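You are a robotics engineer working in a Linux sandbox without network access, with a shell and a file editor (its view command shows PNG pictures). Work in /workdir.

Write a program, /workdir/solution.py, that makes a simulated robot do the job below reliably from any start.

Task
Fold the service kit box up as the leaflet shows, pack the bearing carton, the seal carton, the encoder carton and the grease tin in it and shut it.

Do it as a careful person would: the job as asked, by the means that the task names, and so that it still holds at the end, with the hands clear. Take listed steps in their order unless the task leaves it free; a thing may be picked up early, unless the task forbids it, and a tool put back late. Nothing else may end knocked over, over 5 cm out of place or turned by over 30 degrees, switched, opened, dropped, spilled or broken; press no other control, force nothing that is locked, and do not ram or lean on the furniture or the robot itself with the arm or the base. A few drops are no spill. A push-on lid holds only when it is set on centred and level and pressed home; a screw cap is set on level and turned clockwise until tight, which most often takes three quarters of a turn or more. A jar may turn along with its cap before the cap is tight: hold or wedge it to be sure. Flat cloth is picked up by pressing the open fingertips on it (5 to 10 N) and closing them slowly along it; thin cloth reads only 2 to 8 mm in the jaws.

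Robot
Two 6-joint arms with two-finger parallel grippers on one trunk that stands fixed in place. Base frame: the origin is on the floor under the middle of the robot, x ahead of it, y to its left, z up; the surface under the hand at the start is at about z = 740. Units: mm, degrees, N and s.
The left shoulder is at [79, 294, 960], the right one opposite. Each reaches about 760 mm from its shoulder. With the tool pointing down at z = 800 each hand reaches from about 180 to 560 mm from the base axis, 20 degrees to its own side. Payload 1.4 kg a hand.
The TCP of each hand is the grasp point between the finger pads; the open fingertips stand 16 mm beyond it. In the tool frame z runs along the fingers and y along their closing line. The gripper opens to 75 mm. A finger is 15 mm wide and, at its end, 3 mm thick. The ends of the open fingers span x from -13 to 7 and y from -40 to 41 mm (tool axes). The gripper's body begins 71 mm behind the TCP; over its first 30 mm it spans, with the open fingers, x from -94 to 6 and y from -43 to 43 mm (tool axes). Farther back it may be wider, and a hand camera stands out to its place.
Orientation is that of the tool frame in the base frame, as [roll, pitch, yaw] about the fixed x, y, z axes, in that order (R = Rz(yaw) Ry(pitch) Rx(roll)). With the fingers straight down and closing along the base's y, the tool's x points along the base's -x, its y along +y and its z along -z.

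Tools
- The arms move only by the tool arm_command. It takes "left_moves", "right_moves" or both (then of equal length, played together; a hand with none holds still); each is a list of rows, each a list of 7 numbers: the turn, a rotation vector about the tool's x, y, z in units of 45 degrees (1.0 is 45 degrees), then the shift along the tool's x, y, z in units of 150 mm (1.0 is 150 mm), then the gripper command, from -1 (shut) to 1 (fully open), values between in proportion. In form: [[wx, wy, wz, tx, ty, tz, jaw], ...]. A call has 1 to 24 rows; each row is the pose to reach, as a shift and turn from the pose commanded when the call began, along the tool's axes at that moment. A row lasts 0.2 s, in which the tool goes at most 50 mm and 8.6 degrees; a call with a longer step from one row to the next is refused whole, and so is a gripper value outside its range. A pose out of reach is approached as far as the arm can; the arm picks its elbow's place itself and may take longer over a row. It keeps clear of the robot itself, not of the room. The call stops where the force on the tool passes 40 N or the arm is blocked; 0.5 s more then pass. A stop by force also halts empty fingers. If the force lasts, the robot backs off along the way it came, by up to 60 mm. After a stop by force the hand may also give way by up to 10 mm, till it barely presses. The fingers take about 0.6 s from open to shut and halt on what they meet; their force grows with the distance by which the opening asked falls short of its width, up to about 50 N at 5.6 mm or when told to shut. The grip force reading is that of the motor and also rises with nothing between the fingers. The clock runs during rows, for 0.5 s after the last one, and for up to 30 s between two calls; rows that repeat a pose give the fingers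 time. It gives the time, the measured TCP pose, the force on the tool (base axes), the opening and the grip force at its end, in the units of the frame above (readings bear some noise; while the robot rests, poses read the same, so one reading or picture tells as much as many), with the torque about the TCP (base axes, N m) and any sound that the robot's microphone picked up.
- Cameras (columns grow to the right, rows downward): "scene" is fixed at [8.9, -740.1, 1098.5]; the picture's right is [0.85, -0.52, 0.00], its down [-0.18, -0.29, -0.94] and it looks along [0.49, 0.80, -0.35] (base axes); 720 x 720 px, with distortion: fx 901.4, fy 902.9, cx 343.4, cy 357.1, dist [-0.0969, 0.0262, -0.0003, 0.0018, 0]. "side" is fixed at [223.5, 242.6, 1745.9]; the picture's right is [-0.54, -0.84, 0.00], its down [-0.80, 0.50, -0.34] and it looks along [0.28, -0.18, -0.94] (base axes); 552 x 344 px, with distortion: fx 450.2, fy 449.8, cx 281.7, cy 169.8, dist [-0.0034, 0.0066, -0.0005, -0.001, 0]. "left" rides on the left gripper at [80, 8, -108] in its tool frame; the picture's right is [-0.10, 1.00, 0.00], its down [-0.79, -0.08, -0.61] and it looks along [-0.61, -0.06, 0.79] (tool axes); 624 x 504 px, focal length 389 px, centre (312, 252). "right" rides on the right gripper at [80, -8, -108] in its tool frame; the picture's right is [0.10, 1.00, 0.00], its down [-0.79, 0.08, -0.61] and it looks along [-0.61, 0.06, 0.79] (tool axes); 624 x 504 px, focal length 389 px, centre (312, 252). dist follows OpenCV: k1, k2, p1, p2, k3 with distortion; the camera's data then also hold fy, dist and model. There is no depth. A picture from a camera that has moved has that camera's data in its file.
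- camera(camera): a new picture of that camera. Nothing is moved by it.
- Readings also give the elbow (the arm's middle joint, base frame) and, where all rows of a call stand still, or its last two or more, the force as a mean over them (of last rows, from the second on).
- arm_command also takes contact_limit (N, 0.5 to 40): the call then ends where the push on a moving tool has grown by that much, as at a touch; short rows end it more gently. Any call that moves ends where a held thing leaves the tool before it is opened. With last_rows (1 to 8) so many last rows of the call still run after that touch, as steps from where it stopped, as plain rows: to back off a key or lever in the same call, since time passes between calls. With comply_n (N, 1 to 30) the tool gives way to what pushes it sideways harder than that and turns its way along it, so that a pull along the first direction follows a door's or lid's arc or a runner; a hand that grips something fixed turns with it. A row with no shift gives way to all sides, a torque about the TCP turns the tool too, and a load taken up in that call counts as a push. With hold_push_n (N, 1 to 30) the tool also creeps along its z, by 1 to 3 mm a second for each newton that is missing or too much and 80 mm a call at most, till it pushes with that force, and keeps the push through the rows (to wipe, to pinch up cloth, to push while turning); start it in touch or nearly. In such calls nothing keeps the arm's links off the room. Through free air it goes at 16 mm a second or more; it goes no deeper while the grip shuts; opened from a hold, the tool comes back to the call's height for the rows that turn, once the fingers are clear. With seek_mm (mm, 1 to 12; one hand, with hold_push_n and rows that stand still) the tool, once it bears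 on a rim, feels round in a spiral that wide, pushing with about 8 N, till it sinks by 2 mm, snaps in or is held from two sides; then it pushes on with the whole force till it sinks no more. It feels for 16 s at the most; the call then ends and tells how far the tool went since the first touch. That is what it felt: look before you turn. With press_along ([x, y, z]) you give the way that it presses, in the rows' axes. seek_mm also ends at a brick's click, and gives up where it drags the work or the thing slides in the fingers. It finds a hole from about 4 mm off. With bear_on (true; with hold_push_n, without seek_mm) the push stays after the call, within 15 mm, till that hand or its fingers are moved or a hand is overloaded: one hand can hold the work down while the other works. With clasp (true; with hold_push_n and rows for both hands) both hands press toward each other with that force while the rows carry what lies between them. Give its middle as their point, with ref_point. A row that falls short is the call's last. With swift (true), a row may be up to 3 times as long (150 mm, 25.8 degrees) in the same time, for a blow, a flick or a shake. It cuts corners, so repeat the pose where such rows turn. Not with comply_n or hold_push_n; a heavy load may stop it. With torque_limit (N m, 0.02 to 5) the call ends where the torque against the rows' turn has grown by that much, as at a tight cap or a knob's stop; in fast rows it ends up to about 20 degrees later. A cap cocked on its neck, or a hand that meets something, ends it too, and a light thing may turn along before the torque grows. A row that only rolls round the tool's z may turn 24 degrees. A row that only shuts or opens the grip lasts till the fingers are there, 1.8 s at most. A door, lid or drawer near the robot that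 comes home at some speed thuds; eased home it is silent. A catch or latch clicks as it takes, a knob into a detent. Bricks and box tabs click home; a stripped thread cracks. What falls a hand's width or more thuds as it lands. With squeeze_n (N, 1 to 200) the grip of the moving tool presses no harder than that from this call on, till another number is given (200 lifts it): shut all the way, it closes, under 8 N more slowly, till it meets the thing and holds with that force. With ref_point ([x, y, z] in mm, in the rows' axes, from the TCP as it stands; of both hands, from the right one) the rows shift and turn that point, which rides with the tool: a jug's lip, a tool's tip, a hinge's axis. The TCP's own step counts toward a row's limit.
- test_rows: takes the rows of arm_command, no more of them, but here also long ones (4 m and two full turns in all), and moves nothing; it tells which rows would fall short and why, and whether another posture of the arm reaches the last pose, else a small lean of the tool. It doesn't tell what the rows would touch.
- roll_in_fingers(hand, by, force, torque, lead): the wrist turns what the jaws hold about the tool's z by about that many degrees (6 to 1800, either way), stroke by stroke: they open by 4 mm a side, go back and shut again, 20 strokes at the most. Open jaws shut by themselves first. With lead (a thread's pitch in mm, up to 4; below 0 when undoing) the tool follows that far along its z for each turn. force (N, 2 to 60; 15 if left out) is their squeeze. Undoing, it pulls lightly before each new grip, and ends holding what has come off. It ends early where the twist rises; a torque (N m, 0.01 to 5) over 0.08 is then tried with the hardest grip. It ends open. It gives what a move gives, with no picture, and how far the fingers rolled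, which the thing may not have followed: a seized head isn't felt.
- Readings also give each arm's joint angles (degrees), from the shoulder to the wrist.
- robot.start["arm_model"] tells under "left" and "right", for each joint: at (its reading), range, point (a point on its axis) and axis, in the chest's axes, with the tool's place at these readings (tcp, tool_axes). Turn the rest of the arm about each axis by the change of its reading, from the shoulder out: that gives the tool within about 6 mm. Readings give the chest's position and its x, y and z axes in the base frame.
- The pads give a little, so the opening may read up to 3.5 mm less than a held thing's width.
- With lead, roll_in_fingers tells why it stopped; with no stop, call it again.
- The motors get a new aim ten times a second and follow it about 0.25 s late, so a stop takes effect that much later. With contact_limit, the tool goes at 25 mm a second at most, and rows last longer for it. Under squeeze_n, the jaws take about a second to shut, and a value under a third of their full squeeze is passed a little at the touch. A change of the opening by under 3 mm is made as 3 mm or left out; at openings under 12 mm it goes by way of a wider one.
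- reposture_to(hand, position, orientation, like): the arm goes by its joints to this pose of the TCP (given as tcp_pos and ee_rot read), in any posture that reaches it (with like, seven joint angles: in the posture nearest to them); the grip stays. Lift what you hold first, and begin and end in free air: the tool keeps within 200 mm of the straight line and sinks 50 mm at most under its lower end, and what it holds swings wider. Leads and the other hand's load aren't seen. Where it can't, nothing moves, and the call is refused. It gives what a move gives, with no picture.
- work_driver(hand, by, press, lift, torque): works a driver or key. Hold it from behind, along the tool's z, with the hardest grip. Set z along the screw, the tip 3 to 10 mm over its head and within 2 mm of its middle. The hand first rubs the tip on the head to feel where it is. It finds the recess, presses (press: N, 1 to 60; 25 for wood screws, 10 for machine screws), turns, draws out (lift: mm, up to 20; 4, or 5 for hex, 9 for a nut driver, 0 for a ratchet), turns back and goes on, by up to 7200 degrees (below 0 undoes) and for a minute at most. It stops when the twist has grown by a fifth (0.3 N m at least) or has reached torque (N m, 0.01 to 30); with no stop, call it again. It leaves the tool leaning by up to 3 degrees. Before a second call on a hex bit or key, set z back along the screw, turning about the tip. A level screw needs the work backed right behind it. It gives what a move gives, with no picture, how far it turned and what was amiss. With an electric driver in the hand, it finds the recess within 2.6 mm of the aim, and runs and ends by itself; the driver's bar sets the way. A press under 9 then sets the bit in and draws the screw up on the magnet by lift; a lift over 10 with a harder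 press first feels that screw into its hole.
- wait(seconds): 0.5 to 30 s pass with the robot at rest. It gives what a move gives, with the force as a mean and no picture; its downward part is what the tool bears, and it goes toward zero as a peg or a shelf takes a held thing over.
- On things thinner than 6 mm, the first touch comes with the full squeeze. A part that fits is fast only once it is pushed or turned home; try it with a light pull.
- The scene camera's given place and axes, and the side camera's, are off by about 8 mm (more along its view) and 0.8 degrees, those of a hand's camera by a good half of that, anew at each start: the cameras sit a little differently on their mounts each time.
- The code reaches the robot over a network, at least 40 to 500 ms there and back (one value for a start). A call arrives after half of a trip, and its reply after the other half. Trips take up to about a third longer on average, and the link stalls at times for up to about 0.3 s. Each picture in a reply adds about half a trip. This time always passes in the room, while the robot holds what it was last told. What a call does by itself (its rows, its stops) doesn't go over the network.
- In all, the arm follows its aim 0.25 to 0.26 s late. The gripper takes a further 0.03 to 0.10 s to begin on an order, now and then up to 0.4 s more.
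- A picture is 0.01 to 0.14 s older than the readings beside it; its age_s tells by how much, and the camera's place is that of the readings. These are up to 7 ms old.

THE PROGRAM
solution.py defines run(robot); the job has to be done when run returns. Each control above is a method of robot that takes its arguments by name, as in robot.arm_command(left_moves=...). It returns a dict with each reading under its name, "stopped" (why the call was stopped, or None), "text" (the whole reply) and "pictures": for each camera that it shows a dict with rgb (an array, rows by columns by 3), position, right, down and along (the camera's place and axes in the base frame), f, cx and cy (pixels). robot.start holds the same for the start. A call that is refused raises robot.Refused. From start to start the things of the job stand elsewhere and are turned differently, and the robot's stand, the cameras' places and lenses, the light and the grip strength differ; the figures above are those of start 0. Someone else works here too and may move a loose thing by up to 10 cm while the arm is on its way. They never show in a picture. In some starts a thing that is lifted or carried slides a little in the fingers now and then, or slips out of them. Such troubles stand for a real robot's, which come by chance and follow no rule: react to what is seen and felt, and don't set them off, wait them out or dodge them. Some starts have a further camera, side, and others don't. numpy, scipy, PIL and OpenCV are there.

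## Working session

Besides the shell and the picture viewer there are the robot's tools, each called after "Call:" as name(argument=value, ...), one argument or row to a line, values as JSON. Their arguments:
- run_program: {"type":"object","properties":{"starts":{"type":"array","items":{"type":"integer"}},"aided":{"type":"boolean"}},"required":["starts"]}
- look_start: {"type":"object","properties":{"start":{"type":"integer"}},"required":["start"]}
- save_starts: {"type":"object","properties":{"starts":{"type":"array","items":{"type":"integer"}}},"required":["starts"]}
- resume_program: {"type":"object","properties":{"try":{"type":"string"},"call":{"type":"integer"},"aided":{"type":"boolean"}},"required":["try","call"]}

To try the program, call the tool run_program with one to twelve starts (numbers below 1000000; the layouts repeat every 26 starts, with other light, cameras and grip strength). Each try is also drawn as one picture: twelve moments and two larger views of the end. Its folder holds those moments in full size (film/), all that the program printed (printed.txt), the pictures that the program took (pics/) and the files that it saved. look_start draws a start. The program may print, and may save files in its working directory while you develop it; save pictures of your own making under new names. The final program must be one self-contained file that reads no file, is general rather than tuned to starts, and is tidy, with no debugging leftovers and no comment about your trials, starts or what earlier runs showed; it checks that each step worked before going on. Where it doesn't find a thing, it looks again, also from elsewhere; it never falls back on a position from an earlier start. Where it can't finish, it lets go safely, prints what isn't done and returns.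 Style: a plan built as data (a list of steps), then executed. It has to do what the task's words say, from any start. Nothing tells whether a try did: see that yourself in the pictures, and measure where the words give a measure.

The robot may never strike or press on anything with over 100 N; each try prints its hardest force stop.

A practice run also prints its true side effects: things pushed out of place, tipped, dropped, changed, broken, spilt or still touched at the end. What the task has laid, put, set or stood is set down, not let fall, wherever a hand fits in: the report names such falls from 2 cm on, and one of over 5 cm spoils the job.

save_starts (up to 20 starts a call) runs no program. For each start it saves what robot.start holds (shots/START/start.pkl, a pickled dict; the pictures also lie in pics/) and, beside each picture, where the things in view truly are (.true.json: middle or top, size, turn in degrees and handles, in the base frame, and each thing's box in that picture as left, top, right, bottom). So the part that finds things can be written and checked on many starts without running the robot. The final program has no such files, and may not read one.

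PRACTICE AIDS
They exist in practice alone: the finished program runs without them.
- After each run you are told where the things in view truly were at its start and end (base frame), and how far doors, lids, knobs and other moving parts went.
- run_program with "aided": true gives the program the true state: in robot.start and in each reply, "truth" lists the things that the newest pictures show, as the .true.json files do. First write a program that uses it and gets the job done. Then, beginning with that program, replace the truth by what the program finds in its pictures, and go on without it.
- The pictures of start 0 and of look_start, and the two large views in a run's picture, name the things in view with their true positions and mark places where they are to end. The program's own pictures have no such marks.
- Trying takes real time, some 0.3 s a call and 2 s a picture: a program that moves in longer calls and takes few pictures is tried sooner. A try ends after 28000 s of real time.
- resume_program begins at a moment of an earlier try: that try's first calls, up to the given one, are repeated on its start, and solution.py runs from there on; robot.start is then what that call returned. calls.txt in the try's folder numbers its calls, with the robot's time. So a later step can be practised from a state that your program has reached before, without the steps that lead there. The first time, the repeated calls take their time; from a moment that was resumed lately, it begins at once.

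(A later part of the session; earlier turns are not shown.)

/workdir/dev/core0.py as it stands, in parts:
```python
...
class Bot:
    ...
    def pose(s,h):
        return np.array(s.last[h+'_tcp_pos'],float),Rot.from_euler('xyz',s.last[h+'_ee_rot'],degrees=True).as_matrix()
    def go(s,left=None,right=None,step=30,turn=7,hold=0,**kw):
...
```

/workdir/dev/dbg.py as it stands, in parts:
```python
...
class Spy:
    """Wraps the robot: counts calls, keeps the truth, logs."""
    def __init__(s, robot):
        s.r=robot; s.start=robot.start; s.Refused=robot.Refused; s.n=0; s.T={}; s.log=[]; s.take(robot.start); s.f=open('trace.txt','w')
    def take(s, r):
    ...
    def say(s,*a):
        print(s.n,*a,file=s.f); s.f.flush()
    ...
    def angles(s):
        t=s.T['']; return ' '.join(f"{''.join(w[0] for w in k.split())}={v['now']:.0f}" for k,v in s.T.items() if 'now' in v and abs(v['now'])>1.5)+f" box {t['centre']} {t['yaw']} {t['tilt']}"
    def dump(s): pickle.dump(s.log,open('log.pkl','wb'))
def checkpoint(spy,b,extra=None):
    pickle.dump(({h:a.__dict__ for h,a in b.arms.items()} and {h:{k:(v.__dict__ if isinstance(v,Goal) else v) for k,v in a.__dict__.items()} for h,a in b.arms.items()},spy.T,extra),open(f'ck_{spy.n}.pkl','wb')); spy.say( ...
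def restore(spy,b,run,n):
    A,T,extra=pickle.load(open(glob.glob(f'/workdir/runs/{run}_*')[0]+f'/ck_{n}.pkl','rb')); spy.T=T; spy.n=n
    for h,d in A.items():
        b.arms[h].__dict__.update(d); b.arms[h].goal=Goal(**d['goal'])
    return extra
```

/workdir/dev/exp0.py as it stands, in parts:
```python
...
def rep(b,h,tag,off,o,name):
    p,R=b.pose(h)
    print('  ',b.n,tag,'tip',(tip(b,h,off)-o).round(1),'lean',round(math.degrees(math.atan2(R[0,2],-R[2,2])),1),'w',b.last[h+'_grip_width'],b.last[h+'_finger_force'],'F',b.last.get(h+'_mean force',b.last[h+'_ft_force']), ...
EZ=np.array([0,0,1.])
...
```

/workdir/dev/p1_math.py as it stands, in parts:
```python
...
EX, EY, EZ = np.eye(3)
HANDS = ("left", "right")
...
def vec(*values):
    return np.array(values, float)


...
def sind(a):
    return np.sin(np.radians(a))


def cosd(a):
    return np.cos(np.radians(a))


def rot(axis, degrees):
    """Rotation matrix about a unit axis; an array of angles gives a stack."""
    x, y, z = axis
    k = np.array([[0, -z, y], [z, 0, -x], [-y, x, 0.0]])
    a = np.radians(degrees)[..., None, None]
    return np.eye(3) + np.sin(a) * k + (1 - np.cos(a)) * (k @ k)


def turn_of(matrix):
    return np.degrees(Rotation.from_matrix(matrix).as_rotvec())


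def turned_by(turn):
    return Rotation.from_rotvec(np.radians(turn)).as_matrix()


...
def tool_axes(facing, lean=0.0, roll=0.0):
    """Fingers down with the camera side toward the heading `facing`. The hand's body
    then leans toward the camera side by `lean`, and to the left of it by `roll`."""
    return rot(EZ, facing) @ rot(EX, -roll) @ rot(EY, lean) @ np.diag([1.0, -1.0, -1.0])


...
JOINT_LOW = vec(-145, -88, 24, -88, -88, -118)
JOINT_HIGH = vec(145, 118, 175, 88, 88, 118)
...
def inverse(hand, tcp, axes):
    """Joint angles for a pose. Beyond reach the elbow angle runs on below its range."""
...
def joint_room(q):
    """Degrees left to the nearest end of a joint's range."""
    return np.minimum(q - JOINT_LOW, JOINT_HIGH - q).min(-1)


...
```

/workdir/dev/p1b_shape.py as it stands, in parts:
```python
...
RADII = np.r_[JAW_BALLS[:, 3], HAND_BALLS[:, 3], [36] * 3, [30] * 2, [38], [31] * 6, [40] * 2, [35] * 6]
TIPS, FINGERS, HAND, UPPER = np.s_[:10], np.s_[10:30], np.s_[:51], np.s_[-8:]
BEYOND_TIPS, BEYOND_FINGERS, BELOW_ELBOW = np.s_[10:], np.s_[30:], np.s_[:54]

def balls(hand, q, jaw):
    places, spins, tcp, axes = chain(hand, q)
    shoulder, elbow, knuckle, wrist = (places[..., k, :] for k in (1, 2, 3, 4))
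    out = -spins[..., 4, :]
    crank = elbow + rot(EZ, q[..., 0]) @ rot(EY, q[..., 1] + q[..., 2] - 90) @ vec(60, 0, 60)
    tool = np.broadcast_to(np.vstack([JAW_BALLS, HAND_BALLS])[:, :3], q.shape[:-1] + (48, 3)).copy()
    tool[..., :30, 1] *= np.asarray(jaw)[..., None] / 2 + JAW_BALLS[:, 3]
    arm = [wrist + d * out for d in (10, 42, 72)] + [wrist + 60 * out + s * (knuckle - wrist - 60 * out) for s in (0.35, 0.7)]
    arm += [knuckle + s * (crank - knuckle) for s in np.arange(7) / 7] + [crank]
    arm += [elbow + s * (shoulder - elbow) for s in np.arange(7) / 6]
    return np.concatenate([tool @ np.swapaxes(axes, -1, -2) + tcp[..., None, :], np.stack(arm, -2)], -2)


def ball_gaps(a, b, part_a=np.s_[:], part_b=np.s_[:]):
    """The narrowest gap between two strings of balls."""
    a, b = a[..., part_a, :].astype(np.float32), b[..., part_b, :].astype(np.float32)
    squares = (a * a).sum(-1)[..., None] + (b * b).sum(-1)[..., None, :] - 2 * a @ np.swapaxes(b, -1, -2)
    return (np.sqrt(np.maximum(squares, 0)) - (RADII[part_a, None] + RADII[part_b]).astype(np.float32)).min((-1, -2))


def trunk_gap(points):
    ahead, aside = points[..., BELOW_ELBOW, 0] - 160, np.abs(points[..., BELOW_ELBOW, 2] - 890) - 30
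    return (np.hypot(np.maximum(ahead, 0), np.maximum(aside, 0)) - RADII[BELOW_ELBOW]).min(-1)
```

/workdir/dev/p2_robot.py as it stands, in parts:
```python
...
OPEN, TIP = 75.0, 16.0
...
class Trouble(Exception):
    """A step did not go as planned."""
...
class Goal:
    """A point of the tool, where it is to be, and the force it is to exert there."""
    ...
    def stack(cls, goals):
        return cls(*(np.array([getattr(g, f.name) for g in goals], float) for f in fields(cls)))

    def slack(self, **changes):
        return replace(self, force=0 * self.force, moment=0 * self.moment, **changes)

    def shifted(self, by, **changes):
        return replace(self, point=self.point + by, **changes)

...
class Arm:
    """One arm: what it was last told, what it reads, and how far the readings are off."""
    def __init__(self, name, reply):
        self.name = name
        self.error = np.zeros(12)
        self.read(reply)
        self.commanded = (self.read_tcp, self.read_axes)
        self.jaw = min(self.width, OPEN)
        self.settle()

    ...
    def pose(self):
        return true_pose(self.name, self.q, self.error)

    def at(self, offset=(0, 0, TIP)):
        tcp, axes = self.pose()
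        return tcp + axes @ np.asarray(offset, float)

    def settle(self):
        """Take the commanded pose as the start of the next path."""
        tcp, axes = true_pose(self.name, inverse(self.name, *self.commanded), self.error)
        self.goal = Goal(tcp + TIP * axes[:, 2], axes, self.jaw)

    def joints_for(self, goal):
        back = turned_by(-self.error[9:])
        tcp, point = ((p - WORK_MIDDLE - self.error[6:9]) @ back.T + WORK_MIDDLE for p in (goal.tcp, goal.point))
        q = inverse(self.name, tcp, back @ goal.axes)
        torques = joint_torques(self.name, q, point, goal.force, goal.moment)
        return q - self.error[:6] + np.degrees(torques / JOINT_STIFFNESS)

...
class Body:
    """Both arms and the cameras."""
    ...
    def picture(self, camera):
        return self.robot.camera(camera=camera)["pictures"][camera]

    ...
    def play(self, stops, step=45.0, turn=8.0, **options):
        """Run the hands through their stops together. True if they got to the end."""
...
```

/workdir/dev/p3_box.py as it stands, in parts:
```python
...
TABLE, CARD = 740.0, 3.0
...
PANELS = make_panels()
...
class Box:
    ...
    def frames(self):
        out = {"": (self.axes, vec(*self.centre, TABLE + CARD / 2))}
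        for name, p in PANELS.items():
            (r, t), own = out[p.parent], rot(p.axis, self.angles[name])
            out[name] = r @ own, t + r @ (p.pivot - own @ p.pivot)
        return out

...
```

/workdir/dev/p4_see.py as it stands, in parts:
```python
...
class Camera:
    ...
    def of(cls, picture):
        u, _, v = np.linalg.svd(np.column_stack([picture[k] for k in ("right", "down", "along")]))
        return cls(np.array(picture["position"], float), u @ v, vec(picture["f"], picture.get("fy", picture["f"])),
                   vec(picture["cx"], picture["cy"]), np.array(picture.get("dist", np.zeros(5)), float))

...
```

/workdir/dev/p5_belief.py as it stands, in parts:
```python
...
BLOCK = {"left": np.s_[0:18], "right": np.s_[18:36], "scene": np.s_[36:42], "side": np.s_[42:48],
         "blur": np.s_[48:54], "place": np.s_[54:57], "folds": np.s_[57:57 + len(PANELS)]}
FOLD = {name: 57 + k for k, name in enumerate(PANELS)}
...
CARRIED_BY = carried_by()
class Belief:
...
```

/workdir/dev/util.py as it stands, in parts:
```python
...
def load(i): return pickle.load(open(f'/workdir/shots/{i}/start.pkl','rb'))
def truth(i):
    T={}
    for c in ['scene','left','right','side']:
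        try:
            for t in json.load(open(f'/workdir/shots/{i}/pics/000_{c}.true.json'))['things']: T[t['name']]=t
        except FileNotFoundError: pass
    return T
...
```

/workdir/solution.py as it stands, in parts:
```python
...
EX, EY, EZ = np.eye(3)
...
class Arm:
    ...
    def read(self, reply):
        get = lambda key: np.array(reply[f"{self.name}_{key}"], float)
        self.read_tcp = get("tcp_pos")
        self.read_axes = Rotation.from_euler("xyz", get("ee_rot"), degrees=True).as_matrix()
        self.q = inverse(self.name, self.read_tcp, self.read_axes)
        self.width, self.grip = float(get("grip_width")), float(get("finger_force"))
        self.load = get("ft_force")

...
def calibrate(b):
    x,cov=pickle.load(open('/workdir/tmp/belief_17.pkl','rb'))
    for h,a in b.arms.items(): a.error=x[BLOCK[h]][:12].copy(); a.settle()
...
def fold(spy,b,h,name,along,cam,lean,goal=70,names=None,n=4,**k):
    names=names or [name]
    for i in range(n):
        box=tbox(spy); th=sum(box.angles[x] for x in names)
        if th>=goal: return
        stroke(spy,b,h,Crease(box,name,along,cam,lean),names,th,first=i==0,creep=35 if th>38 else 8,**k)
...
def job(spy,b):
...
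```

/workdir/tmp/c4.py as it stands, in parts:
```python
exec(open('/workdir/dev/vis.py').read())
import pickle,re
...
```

```bash
cd /workdir; cat > dev/p6_plan.py <<'E'


# ---------------------------------------------------------------- planning

@dataclass
class Block:
    """Something in the room that the arms keep clear of."""
    centre: np.ndarray
    axes: np.ndarray
    half: np.ndarray

    def gaps(self, points):
        beyond = np.maximum(np.abs((points - self.centre) @ self.axes) - self.half, 0)
        return np.sqrt((beyond * beyond).sum(-1))


def panel_blocks(box, without=()):
    blocks = []
    for name, (r, t) in list(box.frames().items())[1:]:
        low, high = PANELS[name].outline.min(0), PANELS[name].outline.max(0)
        if name not in without:
            blocks.append(Block(r @ (low + high) / 2 + t, r, (high - low + CARD * EZ) / 2))
    return blocks


@dataclass
class Way:
    """One way for a hand to do its part: the poses it passes, and how unwelcome the way is."""
    hand: str
    goals: list
    cost: float = 0.0
    detail: object = None
    balls: np.ndarray = None


def unease(gap, scale=8.0):
    """Small where there is room to spare, and prohibitive where there is none."""
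    return np.exp(-np.maximum(gap, 0) / scale) * 3 + (gap < 0) * (10 - gap)


PROHIBITIVE = 10.0
REST = {"left": vec(12, -5, 75, 90, 0, 0), "right": vec(-12, -5, 75, 90, 0, 0)}


def other(hand):
    return HANDS[1 - HANDS.index(hand)]


def self_unease(told):
    return unease(trunk_gap(told) - 6) + unease(ball_gaps(told, told, HAND, UPPER) - 10)


def room_unease(points, blocks, part=BEYOND_TIPS):
    points, radii = points[..., part, :], RADII[part]
    gaps = points[..., 2] - TABLE
    for block in blocks:
        gaps = np.minimum(gaps, block.gaps(points))
    return unease((gaps - radii).min(-1) - 2, 5.0)


def rank(body, ways, blocks, most=200):
    """The ways that are in reach and clear of everything, the best first."""
    ranked = []
    for hand in HANDS:
        own = [w for w in ways if w.hand == hand]
        if not own:
            continue
        goals = Goal.stack([Goal.stack(w.goals) for w in own])
        told, true = body.arms[hand].joints_for(goals), inverse(hand, goals.tcp, goals.axes)
        room = np.minimum(joint_room(told), joint_room(body.arms[hand].joints_for(goals.slack()))).min(1)
        cost = np.array([w.cost for w in own]) + unease(room - 1, 5.0)
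        keep = np.array([k for k in np.argsort(cost)[:3 * most] if room[k] > 1], int)
        if len(keep):
            points = [balls(hand, q[keep], goals.jaw[keep]) for q in (told, true)]
            cost = cost[keep] + self_unease(points[0]).max(1) + room_unease(points[1], blocks).max(1)
            ranked += [replace(own[k], cost=c, balls=np.concatenate([p, q]))
                       for k, c, p, q in zip(keep, cost, *points) if c < PROHIBITIVE]
    return sorted(ranked, key=lambda w: w.cost)[:most]


def best_pair(workers, helpers, extra=lambda worker, helper: 0.0):
    """The two ways, one for each hand, that go together best."""
    best, lowest = None, np.inf
    for worker in workers:
        costs = [(worker.cost + w.cost + extra(worker, w), k) for k, w in enumerate(helpers) if w.hand != worker.hand]
        for cost, k in sorted(costs)[:60]:
            if cost >= lowest:
                break
            crowding = unease(ball_gaps(worker.balls[:, None], helpers[k].balls[None]).min() - 10, 12.0)
            if crowding < PROHIBITIVE and cost + crowding < lowest:
                best, lowest = (worker, helpers[k]), cost + crowding
    return best


def route(body, hand, end, jaw, blocks):
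    """Joint angles to pass on a clear way to `end`, or None."""
    arm, idle = body.arms[hand], body.arms[other(hand)]
    start, chance = inverse(hand, *arm.commanded), np.random.default_rng(0)
    still = balls(idle.name, np.array([idle.q, inverse(idle.name, *idle.commanded)]), vec(idle.jaw, idle.jaw))

    def trouble(q):
        told, true = balls(hand, q, max(jaw, arm.jaw)), balls(hand, q + arm.error[:6], max(jaw, arm.jaw)) + arm.error[6:9]
        crowding = unease(ball_gaps(told[..., None, :, :], still).min(-1) - 8)
        return self_unease(told) + crowding + room_unease(true, blocks, np.s_[:])

    allowed = max(2.0, *trouble(np.array([start, end])) + 0.5)
    raised = lambda q, by: q + by * vec(0, -1, 0.1, 0.9, 0, 0)
    tries = [[(start, end)], [(raised(start, a), raised(end, b)) for a, b in product((6, 12, 20, 30), repeat=2)]]
    for spread in (12, 25, 40):
        tries.append([tuple(raised(q, 18) + chance.normal(0, spread, 6) * (0.7, 0.5, 0.6, 0.8, 0.7, 1) for q in (start, end))
                      for _ in range(40)])
    for vias in tries:
        corners = np.clip([(start, *via, end) for via in vias], JOINT_LOW + 1, JOINT_HIGH - 1)
        legs = np.linspace(corners[:, :-1], corners[:, 1:], 14, axis=2)
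        worst = trouble(legs).max((1, 2))
        length = np.abs(np.diff(corners, axis=1)).max(2).sum(1)
        k = np.argmin(np.where(worst <= allowed, worst + length / 60, np.inf))
        if worst[k] <= allowed:
            return [q for q, before in zip(corners[k, 1:], corners[k]) if np.abs(q - before).max() > 0.1] or [end]
    return None
E
cat > dev/p7_job.py <<'E'


# ----------------------------------------------------------------- the job

class Job:
    """The robot, what it believes about the room, and the moves that all steps share."""

    def __init__(self, robot):
        self.body = Body(robot)
        self.arms = self.body.arms
        self.belief = Belief(self.body)
        self.things = {}

    @property
    def box(self):
        return self.belief.box

    def blocks(self, without=(), box=None):
        things = [block for name, block in self.things.items() if name not in without]
        return panel_blocks(box or self.box, without) + things

    def go(self, hand, end, jaw):
        stops = route(self.body, hand, end, jaw, self.blocks())
        if stops is None:
            return False
        if not self.body.play({hand: [(q, jaw) for q in stops]}):
            raise Trouble(f"the {hand} arm was stopped on its way")
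        self.arms[hand].settle()
        return True

    def rest(self, hand):
        if np.abs(inverse(hand, *self.arms[hand].commanded) - REST[hand]).max() > 1 and not self.go(hand, REST[hand], OPEN):
            raise Trouble(f"the {hand} arm has no clear way back")

    def travel(self, hand, goal):
        """Through free air to a goal."""
        end = self.arms[hand].joints_for(goal)
        if not self.go(hand, end, goal.jaw):
            self.rest(hand)
            if not self.go(hand, end, goal.jaw):
                raise Trouble(f"the {hand} arm has no clear way there")
        self.arms[hand].goal = goal

    def make_room(self, way):
        """Take the other arm back if it stands near where this one is to work."""
        idle = self.arms[other(way.hand)]
        if ball_gaps(way.balls, balls(idle.name, idle.q, idle.jaw)).min() < 70:
            self.rest(idle.name)

    def move(self, hand, *goals, **options):
        self.follow({hand: goals}, **options)

    def follow(self, paths, **options):
        if not self.body.follow(paths, **options):
            raise Trouble(self.body.reply["stopped"] or "a pose was out of reach")

    def aim(self, hand, goal, within=1.2):
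        """Go to a goal and take out what the joints' friction leaves. Returns that correction."""
        arm, told = self.arms[hand], goal
        self.move(hand, goal, step=20)
        for _ in range(2):
            miss = goal.point - arm.at(goal.offset)
            if np.linalg.norm(miss) < within:
                break
            told = told.shifted(0.8 * miss, axes=turned_by(0.6 * turn_of(goal.axes @ arm.pose()[1].T)) @ told.axes)
            self.move(hand, told)
        return told.point - goal.point

    def plan(self, ways, without=(), box=None):
        ways = rank(self.body, ways, self.blocks(without, box))
        if not ways:
            raise Trouble("it is out of reach")
        return ways


# ------------------------------------------------------------ holding down

PIN_FORCE = 22.0


def tip_point(lean, across=0.0):
    """The corner of the fingertips that touches first."""
    return vec(np.interp(lean, (-5, 5), (-5, 6)), across, TIP)


def pin_ways(job, spots, against=np.zeros(3)):
    """Ways to press the open fingertips on one of the spots of a panel that lies flat."""
    ways = []
    for facing, lean in product(range(0, 360, 24), (-20, 0, 20, 38)):
        axes = tool_axes(facing, lean)
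        for (u, v), hand in product(spots, HANDS):
            down = Goal(job.box.at(u, v), axes, OPEN, tip_point(lean), against - PIN_FORCE * EZ)
            ways.append(Way(hand, [down], 0.3 * abs(lean - 10) / 30, (u, v)))
    return ways


def pin(job, way):
    down = replace(way.goals[0], force=-PIN_FORCE * EZ)
    job.travel(way.hand, down.slack().shifted(80 * EZ))
    job.move(way.hand, down.slack().shifted(8 * EZ), down.slack(), down, step=20)
    landed = job.arms[way.hand].at(down.offset)
    if abs(landed[2] - down.point[2]) > 9:
        raise Trouble("the holding hand did not land on the card")
    return replace(down, point=vec(*landed[:2], down.point[2]))


def unpin(job, hand, down):
    job.move(hand, down.slack(), down.slack().shifted(90 * EZ), step=40)


def bracing(down, force):
    """The holding hand's goal while the other one pushes on the box with `force`."""
    return replace(down, force=down.force - 0.7 * force * (1, 1, 0))


# ----------------------------------------------------------------- creases

def crease_moment(name, angle):
    """N mm that it takes to fold a crease this far."""
    length = np.ptp(PANELS[name].outline @ PANELS[name].axis)
    return 0.092 * length * min(angle, 0.38 * angle + 10.5)


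def family(name):
    """A panel and all that hang on it."""
    return [n for k, n in enumerate(PANELS) if CARRIED_BY[k, list(PANELS).index(name)]]


class Crease:
    """A place on a crease, and the hand's stance over it: jaws across the crease."""

    def __init__(self, box, name, along, camera=1, lean=0.0):
        panel = PANELS[name]
        r, t = box.frames()[panel.parent]
        self.name, self.stance, self.camera, self.lean = name, (along, camera, lean), camera, lean
        self.point = r @ (panel.pivot + along * np.abs(panel.axis)) + t
        self.axis, self.up = r @ panel.axis, r[:, 2]
        self.out = np.cross(self.up, self.axis)
        self.upright = np.column_stack([camera * self.axis, -camera * self.out, -self.up]) @ rot(EY, -lean)

    def ray(self, angle):
        return self.out * cosd(angle) + self.up * sind(angle)

    def axes(self, roll):
        """The hand's body rolls toward the inside of the fold."""
        return rot(self.axis, roll) @ self.upright

    def inner_tip(self, width):
        return tip_point(self.lean, self.camera * width / 2)

    def outer_tip(self, width):
        return tip_point(self.lean, -self.camera * width / 2)


def stances(box, name, places, leans=(-25, -10, 0, 15, 30, 42)):
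    for along, camera, lean in product(places, (1, -1), leans):
        yield Crease(box, name, along, camera, lean), 0.4 * abs(lean - 10) / 30


def lift_path(crease, length, begin, end):
    """The outer finger's pad pushes on the panel's edge and takes it up."""
    def goal(angle, pushing):
        force = crease_moment(crease.name, angle) / length * crease.ray(angle + 90) * (angle > begin)
        if begin < 8:
            point, roll = crease.point + length * crease.ray(angle) - 1.5 * crease.ray(angle + 90), angle * 0.4 - 6
            force = force - 15 * crease.ray(angle) + 2 * crease.up
        else:
            below = min(length * sind(begin) - 3, 14)
            point, roll = crease.point + length * crease.ray(angle) - below * crease.up, angle * 0.1 - 5
            force = force - (12 * crease.ray(angle) if angle > begin else 4 * crease.out)
        return Goal(point, crease.axes(roll), OPEN, crease.outer_tip(OPEN), force * pushing)

    beside = goal(begin, 0).shifted(7 * crease.out)
    return [beside] + [goal(angle, 1) for angle in np.linspace(begin, end, 7)]


def lift_edge(job, name, length, places, spots):
    """Start a fold: one hand holds the blank down, the other takes the panel's edge up."""
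    box, ways = job.box, []
    for (crease, cost), hand in product(stances(box, name, places), HANDS):
        path = lift_path(crease, length, 0, 45)
        ways.append(Way(hand, [path[0].shifted(50 * EZ), path[0], path[1], path[-1], lift_path(crease, length, 15, 80)[-1]], cost, crease))
    crease = ways[0].detail
    off_line = lambda worker, helper: ((helper.goals[0].point - worker.detail.point) @ crease.axis / 45) ** 2
    pair = best_pair(job.plan(ways, family(name))[:25], job.plan(pin_ways(job, spots, 10 * crease.out)), off_line)
    if pair is None:
        raise Trouble("the two hands do not both get there")
    worker, helper = pair
    hand, arm = worker.hand, job.arms[worker.hand]
    job.note("lift", name, hand, worker.detail.stance, "%.1f %.1f" % (worker.cost, helper.cost), helper.detail)
    job.make_room(helper)
    down = pin(job, helper)
    job.travel(hand, worker.goals[0])
    for _ in range(4):
        job.look(hand)
        begin = job.box.angles[name]
        if begin > 30:
            break
        crease = Crease(job.box, name, *worker.detail.stance)
        beside, *path = lift_path(crease, length, begin, 45 if begin < 8 else 80)
        shift = job.aim(hand, beside.shifted(6 * EZ)) * (1, 1, 0)
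        weight = -4 * EZ * (begin < 8)
        touch = path[0].shifted(shift, force=weight - 3 * crease.out)
        job.move(hand, beside.shifted(shift, force=weight), touch, step=8)
        job.note("touch", hand, crease)
        path = [replace(path[0], force=path[0].force * (1, 1, 0) + weight)] + path
        job.follow({hand: [g.shifted(shift) for g in path], helper.hand: [bracing(down, g.force) for g in path]}, step=25)
        job.note("up", hand, crease)
        job.follow({hand: [path[-1].slack(), replace(worker.goals[0], point=beside.point + 45 * EZ + 10 * crease.out)], helper.hand: [down]}, step=45)
    unpin(job, helper.hand, down)


def fold_path(crease, length, begin, inside, end=137.0, top=45.0):
    """The inner finger stands on the parent panel and the hand rolls over it while the jaws close."""
    foot = crease.point - inside * crease.out + CARD / 2 * crease.up
    last = max(inside * sind(180 - end) / sind(180 - end + top) - 2, 0)
    path = []
    for roll in np.linspace(0, top, 4):
        rise = min((length * sind(begin) + inside * sind(roll)) / length, 1)
        width = max(last, length * math.sqrt(1 - rise ** 2) + inside * cosd(roll))
        force = -22 * (1 - roll / 200) * crease.up - 2 * crease.out
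        path.append(Goal(foot, crease.axes(roll), last, crease.inner_tip(width), force))
    return path


def fold_over(job, name, length, places, begin):
    """Fold a panel that has been started far enough for it to stay near upright."""
    box, ways = job.box, []
    inside = min(OPEN - 8 - length * cosd(begin), 0.8 * length)
    above = lambda crease, foot, height: Goal(foot + height * crease.up, crease.axes(0), OPEN, crease.inner_tip(OPEN))
    for (crease, cost), hand in product(stances(box, name, places), HANDS):
        path = fold_path(crease, length, begin, inside)
        ways.append(Way(hand, [above(crease, path[0].point, 70), path[0], path[-1]], cost, crease))
    way = job.plan(ways, family(name))[0]
    hand, arm = way.hand, job.arms[way.hand]
    job.note("fold", name, hand, way.detail.stance, "%.1f" % way.cost)
    job.make_room(way)
    job.travel(hand, way.goals[0])
    job.look(hand)
    crease = Crease(job.box, name, *way.detail.stance)
    foot = fold_path(crease, length, begin, inside)[0].point
    stand = above(crease, foot + job.aim(hand, above(crease, foot, length * sind(begin) + 8)) * (1, 1, 0), 0)
    job.move(hand, stand, replace(stand, force=-8 * crease.up), step=12, hold=1)
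    path = fold_path(crease, length, begin, (crease.point - arm.at(stand.offset)) @ crease.out)
    path = [g.shifted(crease.axis * ((arm.at(stand.offset) - g.point) @ crease.axis)) for g in path]
    job.move(hand, replace(path[0], force=-12 * crease.up), hold=4, squeeze_n=5)
    job.note("touch", hand, crease)
    for goal, squeeze, hold in zip(path, (12, 17, 24, 40), (1, 1, 1, 30)):
        job.move(hand, goal, turn=4, hold=hold, squeeze_n=squeeze)
        job.note("roll", hand, crease)
    width, foot = arm.width, arm.at(crease.inner_tip(arm.width))
    widths = np.minimum(width + np.linspace(10, 90, 8), OPEN)
    job.move(hand, *[Goal(foot, crease.axes(roll), w, crease.inner_tip(w), -5 * crease.up)
                     for roll, w in zip(np.linspace(40, 0, 8), widths)],
             above(crease, foot + 8 * crease.out, 8), above(crease, foot + 8 * crease.out, 85))
    job.look(hand)
E
cat > dev/x3.py <<'E'


TRUE={'side-':'left side','side+':'right side','front ear-':'left front ear','front ear+':'right front ear','back ear-':'left back ear','back ear+':'right back ear','front':'front wall','top':'wall top','inner':'inner wall','back':'back wall','lid':'lid','wing-':'left lid wing','wing+':'right lid wing','flap':'lid flap'}
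import time
def defl(a): return '%.0fmm %.0f°'%(np.linalg.norm(a.commanded[0]-a.read_tcp),np.linalg.norm(turn_of(a.commanded[1].T@a.read_axes)))
class Aided(Job):
    def __init__(s,spy):
        super().__init__(spy); s.spy=spy; s.t0=time.time()
        x,cov=pickle.load(open('/workdir/tmp/belief_17.pkl','rb'))
        for h,a in s.arms.items(): a.error=x[BLOCK[h]][:12].copy(); a.settle()
        s.sync()
    def sync(s):
        T=s.spy.T
        if '' not in T: return
        t=T['']; s.belief.x[54:57]=[t['centre'][0]-.3,t['centre'][1]+.2,t['yaw']]
        for n in TRUE: s.belief.x[FOLD[n]]=T.get(TRUE[n],{'now':0})['now']
        for n,t in T.items():
            if 'carton' in n or 'tin' in n: s.things[n]=Block(vec(*t['centre']),rot(EZ,t['yaw']),vec(*t['size'])/2)
    def look(s,*cams):
        for c in cams:
            p=s.body.picture(c); pickle.dump((c,p,dict(s.spy.T),{h:(a.q,a.width) for h,a in s.arms.items()}),open(f'snap_{s.spy.n}.pkl','wb'))
        s.sync(); s.spy.say('look',s.spy.angles(),'t=%.0f/%.0f'%(s.body.reply['time'],time.time()-s.t0))
    def note(s,tag,*a):
        if len(a)==2 and isinstance(a[1],Crease):
            h,c=a; m=s.arms[h]; o=s.arms[other(h)]; R=m.pose()[1]; f=lambda off:'(%.0f,%.0f)'%((m.at(off)-c.point)@c.out,(m.at(off)-c.point)@c.up)
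            s.spy.say('  ',tag,'out',f(c.outer_tip(m.width)),'in',f(c.inner_tip(m.width)),'ph%.0f'%math.degrees(math.atan2(R[:,2]@c.out,-R[:,2]@c.up)),'w%.0f S%.0f'%(m.width,m.grip),m.load.round().astype(int).tolist(),defl(m),'|',o.load.round().astype(int).tolist(),s.spy.angles().split(' box')[0],s.spy.T['']['centre'],s.spy.T['']['yaw'])
        else: s.spy.say(tag,*a)
    def ck(s): checkpoint(s.spy,s.body)
    def back(s,run,n): restore(s.spy,s.body,run,n); s.sync()
E
cat > dev/mk.sh <<'E'
cd /workdir; (cat dev/p1_math.py dev/p1b_shape.py dev/p2_robot.py dev/p3_box.py dev/p4_see.py dev/p5_belief.py dev/p6_plan.py dev/p7*.py dev/dbg.py dev/x3.py; echo; echo "def work(job):"; sed 's/^/    /'; cat <<G
def run(robot):
    spy=Spy(robot); job=Aided(spy)
    try: work(job)
    except Trouble as e: spy.say('TROUBLE',e); job.look('scene')
    finally: spy.dump()
G
) > solution.py
E
cat > dev/fake.py <<'E'
"""A kinematic stand-in for the robot, to check planning without a try."""
import sys,os,time,pickle,json,numpy as np
sys.path.insert(0,'/workdir'); sys.path.insert(0,'/workdir/dev'); os.chdir('/workdir/tmp')
import solution as S, util
from scipy.spatial.transform import Rotation as Ro
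class Fake:
    Refused=ValueError
    def __init__(s,i,run=None,n=None):
        s.start=util.load(i); s.start['truth']=list(util.truth(i).values()); s.r={k:v for k,v in s.start.items() if k not in('pictures','truth')}; s.r.update(text='',stopped=None)
        if run:
            import glob; A=pickle.load(open(glob.glob(f'/workdir/runs/{run}_*')[0]+f'/ck_{n}.pkl','rb'))[0]
            for h in A: s.r[h+'_tcp_pos']=A[h]['commanded'][0]; s.r[h+'_ee_rot']=Ro.from_matrix(A[h]['commanded'][1]).as_euler('xyz',degrees=True)
    def arm_command(s,left_moves=None,right_moves=None,**k):
        for h,m in (('left',left_moves),('right',right_moves)):
            if m:
                R=Ro.from_euler('xyz',s.r[h+'_ee_rot'],degrees=True).as_matrix(); x=np.array(m[-1])
                s.r[h+'_tcp_pos']=s.r[h+'_tcp_pos']+R@x[3:6]*150; s.r[h+'_ee_rot']=Ro.from_matrix(R@S.turned_by(x[:3]*45)).as_euler('xyz',degrees=True); s.r[h+'_grip_width']=(x[6]+1)*37.5
                n=len(m)
        s.r['time']+=.2*n+.5; return dict(s.r)
    def camera(s,camera): return dict(s.r,pictures={camera:s.start['pictures'][camera]})
    def wait(s,seconds): return dict(s.r)
def pin(job,way):
    down=S.replace(way.goals[0],force=-S.PIN_FORCE*S.EZ); job.travel(way.hand,down.slack().shifted(80*S.EZ)); job.move(way.hand,down.slack()); return down
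S.pin=pin
t=time.time(); S.run(Fake(int(sys.argv[1]),*sys.argv[2:4])); print(''.join(l[:170].rstrip()+'\n' for l in open('trace.txt') if l.split()[1] not in('look',) and '  ' not in l[:8]),'%.0f s'%(time.time()-t))
E
bash dev/mk.sh <<'E'
for s,m in ((1,'+'),(-1,'-')):
    lift_edge(job,'side'+m,53,(-55,-28,0,28,55),[(-s*u,v) for u in (0,50) for v in (-45,0,45)])
    job.ck()
    fold_over(job,'side'+m,53,(-55,-28,0,28,55),job.box.angles['side'+m])
    job.ck()
job.look('scene')
E
OMP_NUM_THREADS=1 python3 dev/fake.py 17
```

```text
0 TROUBLE the two hands do not both get there
 1 s
```

```bash
cd /workdir; cat > tmp/d.py <<'E'
import sys; sys.path.insert(0,'/workdir'); sys.path.insert(0,'/workdir/dev')
import os; os.chdir('/workdir/tmp')
from solution import *
import util
np.set_printoptions(precision=1,suppress=True,linewidth=170)
class F:
    Refused=ValueError
    def __init__(s,i): s.start=util.load(i); s.start['truth']=list(util.truth(i).values())
def mkjob(i=17): return Aided(Spy(F(i)))
E
cat > tmp/e.py <<'E'
exec(open('/workdir/tmp/d.py').read())
job=mkjob(); box=job.box; name='side+'; length=53; ways=[]
for (crease, cost), hand in product(stances(box, name, (-55,-28,0,28,55)), HANDS):
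    path = lift_path(crease, length, 0, 45)
    ways.append(Way(hand, [path[0].shifted(50 * EZ), path[0], path[1], path[-1], lift_path(crease, length, 15, 80)[-1]], cost, crease))
W=job.plan(ways,family(name))
for w in W[:12]: print(w.hand,w.detail.stance,'%.1f'%w.cost,job.arms[w.hand].joints_for(Goal.stack(w.goals)).round()[[1,2,4]].tolist())
H=job.plan(pin_ways(job,[(-u,v) for u in (0,50) for v in (-45,0,45)],10*EX))
print(len(H))
for w in H[:5]: print(w.hand,w.detail,'%.1f'%w.cost,w.goals[0].axes[:,0],w.goals[0].axes[:,2])
for w in W[:12]:
    g=[(ball_gaps(w.balls[:,None],h.balls[None]).min(),k) for k,h in enumerate(H) if h.hand!=w.hand]; g,k=max(g); h=H[k]
    print(g,h.detail,'%.1f'%h.cost,h.goals[0].axes[:,0],h.goals[0].axes[:,2],ball_gaps(w.balls[:,None],h.balls[None]).T)
E
OMP_NUM_THREADS=1 python3 tmp/e.py
```

```text
right (-55, 1, 15) 0.2 [[20.0, 65.0, 53.0, 64.0, -16.0, -71.0], [22.0, 65.0, 60.0, 72.0, -21.0, -66.0], [25.0, 46.0, 95.0, 52.0, -19.0, -63.0]]
right (0, 1, 30) 0.3 [[21.0, 64.0, 58.0, 54.0, -30.0, -67.0], [23.0, 64.0, 65.0, 62.0, -36.0, -63.0], [26.0, 46.0, 98.0, 43.0, -30.0, -59.0]]
right (-28, 1, 30) 0.3 [[18.0, 62.0, 62.0, 54.0, -30.0, -71.0], [20.0, 62.0, 68.0, 63.0, -35.0, -66.0], [23.0, 44.0, 101.0, 44.0, -30.0, -63.0]]
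right (-55, 1, 30) 0.3 [[15.0, 61.0, 64.0, 55.0, -30.0, -74.0], [17.0, 61.0, 71.0, 63.0, -35.0, -70.0], [19.0, 43.0, 103.0, 45.0, -30.0, -67.0]]
right (28, 1, 30) 0.3 [[24.0, 66.0, 53.0, 55.0, -29.0, -64.0], [27.0, 66.0, 60.0, 63.0, -37.0, -59.0], [30.0, 48.0, 95.0, 43.0, -30.0, -55.0]]
right (-28, 1, 15) 0.3 [[23.0, 68.0, 47.0, 66.0, -16.0, -68.0], [25.0, 68.0, 55.0, 74.0, -22.0, -63.0], [29.0, 48.0, 92.0, 53.0, -19.0, -59.0]]
right (55, 1, 30) 0.4 [[26.0, 70.0, 46.0, 57.0, -29.0, -61.0], [30.0, 69.0, 53.0, 64.0, -37.0, -56.0], [33.0, 50.0, 91.0, 43.0, -30.0, -52.0]]
right (28, 1, 42) 0.5 [[20.0, 62.0, 65.0, 43.0, -41.0, -65.0], [23.0, 62.0, 71.0, 51.0, -48.0, -60.0], [26.0, 46.0, 103.0, 33.0, -40.0, -56.0]]
left (55, -1, 42) 0.5 [[-27.0, 63.0, 63.0, 34.0, 42.0, 52.0], [-30.0, 62.0, 70.0, 41.0, 51.0, 48.0], [-34.0, 47.0, 100.0, 24.0, 42.0, 44.0]]
right (0, 1, 42) 0.5 [[17.0, 61.0, 67.0, 45.0, -41.0, -69.0], [19.0, 61.0, 74.0, 53.0, -47.0, -64.0], [22.0, 44.0, 105.0, 35.0, -40.0, -61.0]]
right (55, 1, 42) 0.5 [[23.0, 64.0, 61.0, 43.0, -40.0, -61.0], [26.0, 64.0, 68.0, 50.0, -48.0, -56.0], [29.0, 47.0, 100.0, 32.0, -40.0, -53.0]]
left (55, -1, 30) 0.5 [[-30.0, 70.0, 45.0, 51.0, 31.0, 53.0], [-34.0, 69.0, 53.0, 58.0, 40.0, 48.0], [-38.0, 51.0, 88.0, 38.0, 33.0, 44.0]]
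200
left (-50, 45) 0.1 [-0.1  0.9 -0.3] [ 0.  -0.3 -0.9]
right (0, 45) 0.1 [-0.8 -0.6 -0.3] [ 0.3  0.2 -0.9]
right (0, 45) 0.1 [-0.5 -0.8 -0.3] [ 0.2  0.3 -0.9]
right (0, 0) 0.1 [-0.5 -0.8 -0.3] [ 0.2  0.3 -0.9]
left (0, 45) 0.1 [-0.5  0.8 -0.3] [ 0.2 -0.3 -0.9]
-11.29438 (-50, 45) 0.1 [-0.8 -0.6  0. ] [ 0.  0. -1.] [[ -2.5  20.9   0.    7.6   8.6  -4.8  18.7  13.9  -8.3  -9.7]
 [ 15.5  42.1   8.9  -8.7  -5.7  12.9  39.7  35.3   2.2 -11.3]]
-13.893665 (0, 45) 0.3 [-0.4  0.7 -0.6] [ 0.3 -0.5 -0.8] [[ 48.6  55.5  15.7   6.5  22.3  45.9  55.3  50.8  30.1  13.8]
 [ 17.1  11.9 -12.2 -13.9 -12.6  15.3   9.4   3.2 -11.4 -11.2]]
-10.194281 (-50, 45) 0.1 [-0.9 -0.2 -0.3] [ 0.3  0.1 -0.9] [[ 50.5  54.7  13.6   1.3  -2.7  47.4  53.2  49.    3.8  -9.7]
 [ 49.1  43.2  -9.4  -9.  -10.2  46.9  40.5  33.9   0.5  -0.2]]
5.78302 (0, 45) 0.3 [-0.1  0.8 -0.6] [ 0.1 -0.6 -0.8] [[75.8 75.1 57.3 50.9 64.3 74.7 75.5 74.  71.8 74.1]
 [42.7 24.2  8.7  6.2  5.8 41.2 22.2 16.8 16.4 22.4]]
-16.667747 (-50, 45) 0.2 [0.9 0.4 0. ] [ 0.  0. -1.] [[ 48.8  31.1 -12.5 -11.8 -16.7  46.7  29.   23.1   4.4  19. ]
 [ 28.3  35.7  -1.   -9.5 -16.   25.8  32.7  26.9  -9.6 -15.8]]
-14.989593 (0, 45) 0.3 [-0.4  0.7 -0.6] [ 0.3 -0.5 -0.8] [[ 52.2  47.6  12.8   5.8  20.6  49.8  46.5  44.   29.6  22.2]
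 [ 19.4  13.7 -13.3 -15.  -14.1  17.3  12.1   5.4  -4.8  -8.6]]
-17.557951 (-50, 0) 0.1 [0.3 1.  0. ] [ 0.  0. -1.] [[ 72.6  62.3   2.7 -17.6 -17.1  70.   63.9  57.2  20.4   9.6]
 [ 18.5   7.1   4.5  -8.   -5.3  33.   18.8  26.5  12.9  10.1]]
-11.595674 (0, 45) 0.3 [-0.1  0.8 -0.6] [ 0.1 -0.6 -0.8] [[ 22.8  23.5   3.    3.   14.2  20.9  22.   18.3  19.9  17.1]
 [ 14.8  17.1 -11.6 -11.1 -11.4  11.8  14.4   8.   -9.2 -10.5]]
22.85239 (-50, -45) 0.1 [-0.8  0.6  0. ] [ 0.  0. -1.] [[32.8 42.7 45.3 22.9 23.3 29.3 45.5 44.9 44.4 37.4]
 [33.4 51.9 30.9 41.1 47.2 32.8 56.7 54.9 48.8 43.2]]
-10.769462 (0, 45) 0.3 [-0.1  0.8 -0.6] [ 0.1 -0.6 -0.8] [[ 45.8  47.5  30.2  21.3  35.7  44.6  46.6  44.5  45.1  41.9]
 [ 19.4  20.7 -10.8  -6.7  -3.3  16.7  17.2  10.6  -8.9   0.9]]
-16.691818 (-50, 45) 0.2 [0.9 0.4 0. ] [ 0.  0. -1.] [[ 40.4  31.1 -16.4 -14.1 -15.8  38.1  29.   23.1   5.6  13.4]
 [ 27.5  33.7  -1.5 -14.9 -16.7  24.4  29.7  23.5 -14.9 -14.7]]
5.44009 (-50, -45) 0.1 [-0.8  0.6  0. ] [ 0.  0. -1.] [[ 8.2 28.2 27.2 10.9  5.4  8.  34.3 33.6 23.4 21.1]
 [13.4 41.9 18.2 19.3 30.5 16.2 48.4 45.3 27.2 20.7]]
```

```bash
cd /workdir; python3 - <<'E'
s=open('dev/p6_plan.py').read()
a=s.index("def best_pair"); b=s.index("def route")
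s=s[:a]+'''def best_pair(workers, helpers, extra=lambda worker, helper: 0.0):
    """The two ways, one for each hand, that go together best."""
    best, lowest = None, np.inf
    for worker in workers:
        costs = np.array([worker.cost + w.cost + extra(worker, w) if w.hand != worker.hand else np.inf for w in helpers])
        able = np.nonzero(costs < min(lowest, PROHIBITIVE))[0]
        if len(able):
            theirs = np.array([helpers[k].balls for k in able])
            gaps = np.min([ball_gaps(own, theirs, OUTERMOST, OUTERMOST) for own in worker.balls], (0, 2))
            costs = costs[able] + unease(gaps - 10, 12.0)
            if costs.min() < min(lowest, PROHIBITIVE):
                best, lowest = (worker, helpers[able[costs.argmin()]]), costs.min()
    if best is None:
        raise Trouble("the two hands do not both get there")
    return best


'''+s[b:]
s=s.replace("most=200","most=400")
open('dev/p6_plan.py','w').write(s)
s=open('dev/p1b_shape.py').read()
s=s.replace("\n\n\ndef balls","\nOUTERMOST = np.r_[2, 3, 14, 15, 22, 23, 30, 32, 33, 35, 36, 38, 39, 41:59]\n\n\ndef balls")
open('dev/p1b_shape.py','w').write(s)
s=open('dev/p7_job.py').read()
s=s.replace("(-20, 0, 20, 38)","(-20, 0, 18, 32, 43)")
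s=s.replace('''    pair = best_pair(job.plan(ways, family(name))[:25], job.plan(pin_ways(job, spots, 10 * crease.out)), off_line)
    if pair is None:
        raise Trouble("the two hands do not both get there")
    worker, helper = pair
''','''    worker, helper = best_pair(job.plan(ways, family(name))[:30], job.plan(pin_ways(job, spots, 10 * crease.out)), off_line)
''')
open('dev/p7_job.py','w').write(s)
E
bash dev/mk.sh <<'E'
for s,m in ((1,'+'),(-1,'-')):
    lift_edge(job,'side'+m,53,(-60,-30,0,30,60),[(-s*u,v) for u in (15,65) for v in (-55,-20,20,55)])
    job.ck()
    fold_over(job,'side'+m,53,(-55,-28,0,28,55),job.box.angles['side'+m])
    job.ck()
job.look('scene')
E
OMP_NUM_THREADS=1 python3 dev/fake.py 17
```

```text
0 lift side+ right (-30, -1, -25) 1.0 0.2 (-65, 20)
25 CHECKPOINT 25
25 fold side+ right (-55, 1, 15) 0.1
38 CHECKPOINT 38
38 lift side- left (60, 1, 30) 0.3 0.4 (65, -20)
62 CHECKPOINT 62
62 fold side- left (55, 1, 30) 0.3
75 CHECKPOINT 75
 4 s
```

Call:
run_program(
  starts=[17],
  aided=true,
)

```text
start 17: the program ran to its end; ended at 7 s after 4 calls; force stops 0; side effects: sk box is still touched; picture: runs/030_start17/film.png
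truly, at the start (base frame, mm): service kit box middle [391.0, -77.0, 741.0], turned 0.0 degrees; bearing carton middle [302.0, -438.0, 748.0], turned 109.0 degrees; service kit box inside top [391.0, -75.0, 743.0], turned 0.0 degrees; seal carton middle [438.0, -441.0, 748.0], turned -105.0 degrees; encoder carton middle [551.0, 367.0, 749.0], turned 67.0 degrees; grease tin middle [265.0, 311.0, 749.0], turned 45.0 degrees; service kit box left back ear middle [273.0, 31.0, 741.0], turned to 0.0 degrees (shut 90.0, open 0.0); service kit box left lid wing middle [284.0, 138.0, 741.0], turned to 0.0 degrees (shut 90.0, open 0.0); service kit box back wall middle [391.0, 31.0, 741.0], turned to -0.0 degrees (shut 90.0, open 0.0); service kit box left side middle [272.0, -76.0, 741.0], turned to 0.0 degrees (shut 90.0, open 0.0); service kit box lid middle [391.0, 134.0, 741.0], turned to 0.0 degrees (shut 90.0, open 0.0); service kit box left front ear middle [272.0, -184.0, 741.0], turned to -0.0 degrees (shut 90.0, open 0.0); service kit box front wall middle [390.0, -185.0, 741.0], turned to -0.0 degrees (shut 90.0, open 0.0); service kit box wall top middle [390.0, -215.0, 741.0], turned to -0.0 degrees (shut 90.0, open 0.0); service kit box inner wall middle [390.0, -244.0, 741.0], turned to -0.0 degrees (shut 90.0, open 0.0); service kit box lid flap middle [391.0, 233.0, 741.0], turned to 0.0 degrees (shut 90.0, open 0.0)
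truly, at the end (base frame, mm): service kit box middle [391.0, -77.0, 741.0], turned 0.0 degrees; bearing carton middle [302.0, -438.0, 748.0], turned 109.0 degrees; service kit box inside top [391.0, -75.0, 743.0], turned 0.0 degrees; seal carton middle [438.0, -441.0, 748.0], turned -105.0 degrees; encoder carton middle [551.0, 367.0, 749.0], turned 67.0 degrees; grease tin middle [265.0, 311.0, 749.0], turned 45.0 degrees; service kit box left side middle [272.0, -76.0, 741.0], turned to 0.0 degrees (shut 90.0, open 0.0); service kit box left back ear middle [273.0, 31.0, 741.0], turned to 0.0 degrees (shut 90.0, open 0.0); service kit box back wall middle [391.0, 31.0, 741.0], turned to 0.0 degrees (shut 90.0, open 0.0); service kit box left front ear middle [272.0, -184.0, 741.0], turned to 0.0 degrees (shut 90.0, open 0.0); service kit box front wall middle [390.0, -185.0, 741.0], turned to 0.0 degrees (shut 90.0, open 0.0); service kit box wall top middle [390.0, -215.0, 741.0], turned to -0.0 degrees (shut 90.0, open 0.0); service kit box right side middle [509.0, -77.0, 741.0], turned to 0.0 degrees (shut 90.0, open 0.0); service kit box left lid wing middle [284.0, 138.0, 741.0], turned to 0.0 degrees (shut 90.0, open 0.0); service kit box inner wall middle [390.0, -244.0, 741.0], turned to -0.0 degrees (shut 90.0, open 0.0); service kit box lid middle [391.0, 134.0, 741.0], turned to -0.0 degrees (shut 90.0, open 0.0)
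truly, parts that move: service kit box left back ear turns from 90 (shut) to 0 (open) degrees: 0 at the start, 0 to 0 on the way, 0 at the end; service kit box left lid wing turns from 90 (shut) to 0 (open) degrees: 0 at the start, 0 to 0 on the way, 0 at the end; service kit box back wall turns from 90 (shut) to 0 (open) degrees: -0 at the start, -0 to -0 on the way, 0 at the end; service kit box left side turns from 90 (shut) to 0 (open) degrees: 0 at the start, 0 to 0 on the way, 0 at the end; service kit box lid turns from 90 (shut) to 0 (open) degrees: 0 at the start, 0 to 0 on the way, -0 at the end; service kit box left front ear turns from 90 (shut) to 0 (open) degrees: -0 at the start, -0 to -0 on the way, 0 at the end; service kit box front wall turns from 90 (shut) to 0 (open) degrees: -0 at the start, -0 to -0 on the way, 0 at the end; service kit box wall top turns from 90 (shut) to 0 (open) degrees: -0 at the start, -0 to -0 on the way, -0 at the end
```

```bash
cd /workdir; cat $(ls -d runs/* | tail -1)/trace.txt | cut -c1-210
```

```text
0 lift side+ right (-30, -1, -25) 1.0 0.2 (-65, 20)
3    ! left hand out of reach, approached as far as the arm can: row 6 (row 6: the arm would meet the robot's body; short by 13.0 mm and 2.0 degrees)
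3 TROUBLE a pose was out of reach
4 look  box [391.0, -77.0, 741.0] 0.0 0 t=7/4
```

```bash
cd /workdir; python3 - <<'E'
s=open('dev/p7_job.py').read()
s=s.replace('''            down = Goal(job.box.at(u, v), axes, OPEN, tip_point(lean), against - PIN_FORCE * EZ)
            ways.append(Way(hand, [down], 0.3 * abs(lean - 10) / 30, (u, v)))''','''            down = Goal(box.at(u, v), axes, OPEN, tip_point(lean), -PIN_FORCE * EZ)
            ways.append(Way(hand, [down, bracing(down, push)], 0.3 * abs(lean - 10) / 30, (u, v)))''')
s=s.replace("def pin_ways(job, spots, against=np.zeros(3)):","def pin_ways(box, spots, push=np.zeros(3)):")
s=s.replace("pin_ways(job, spots, 10 * crease.out)","pin_ways(box, spots, -16 * crease.out)")
s=s.replace("    down = replace(way.goals[0], force=-PIN_FORCE * EZ)\n","    down = way.goals[0]\n")
open('dev/p7_job.py','w').write(s)
E
cat > tmp/body.txt <<'E'
for s,m in ((1,'+'),(-1,'-')):
    lift_edge(job,'side'+m,53,(-60,-30,0,30,60),[(-s*u,v) for u in (15,65) for v in (-55,-20,20,55)])
    job.ck()
    fold_over(job,'side'+m,53,(-55,-28,0,28,55),job.box.angles['side'+m])
    job.ck()
job.look('scene')
E
bash dev/mk.sh < tmp/body.txt; OMP_NUM_THREADS=1 python3 dev/fake.py 17; cat runs/030*/calls.txt | cut -c1-300 | head -5
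cat > tmp/e.py <<'E'
exec(open('/workdir/tmp/d.py').read())
L=pickle.load(open('/workdir/runs/030_start17/log.pkl','rb'))
for n,name,r,p in L:
    a=Arm('left',r); P=balls('left',a.q,75); print(n,a.read_tcp,a.q,trunk_gap(P),ball_gaps(P,P,HAND,UPPER),a.read_axes[:,0],a.read_axes[:,2])
E
OMP_NUM_THREADS=1 python3 tmp/e.py
```

```text
0 lift side+ right (-30, -1, -25) 1.0 0.3 (-65, 20)
25 CHECKPOINT 25
25 fold side+ right (-55, 1, 15) 0.1
38 CHECKPOINT 38
38 lift side- left (60, 1, 30) 0.3 0.4 (65, -20)
62 CHECKPOINT 62
62 fold side- left (55, 1, 30) 0.3
75 CHECKPOINT 75
 7 s
1 3.4 s arm_command
2 5.1 s arm_command
3 7.0 s arm_command
4 7.1 s camera
1 [267.9  52.6 953.3] [-44.3  17.5  90.4  71.6   0.4 -44.2] 106.14373718783895 146.81442 [-1.  0. -0.] [ 0. -0. -1.]
2 [314.8 -62.8 850.5] [-58.2  27.6 102.6  24.6 -19.2 -44.3] 0.39040606674504374 180.63214 [-0.8  0.1 -0.5] [ 0.5 -0.2 -0.9]
3 [312.  -62.4 763.6] [-58.6  38.3 108.2   8.8 -19.5 -44.3] 16.558738912605442 183.6623 [-0.8  0.1 -0.5] [ 0.5 -0.2 -0.9]Traceback (most recent call last):
  File "/workdir/tmp/e.py", line 4, in <module>
    a=Arm('left',r); P=balls('left',a.q,75); print(n,a.read_tcp,a.q,trunk_gap(P),ball_gaps(P,P,HAND,UPPER),a.read_axes[:,0],a.read_axes[:,2])
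  File "/workdir/solution.py", line 225, in __init__
    self.read(reply)
    ~~~~~~~~~^^^^^^^
  File "/workdir/solution.py", line 232, in read
    self.read_tcp = get("tcp_pos")
                    ~~~^^^^^^^^^^^
  File "/workdir/solution.py", line 231, in <lambda>
    get = lambda key: np.array(reply[f"{self.name}_{key}"], float)
                               ~~~~~^^^^^^^^^^^^^^^^^^^^^^
KeyError: 'left_tcp_pos'
```

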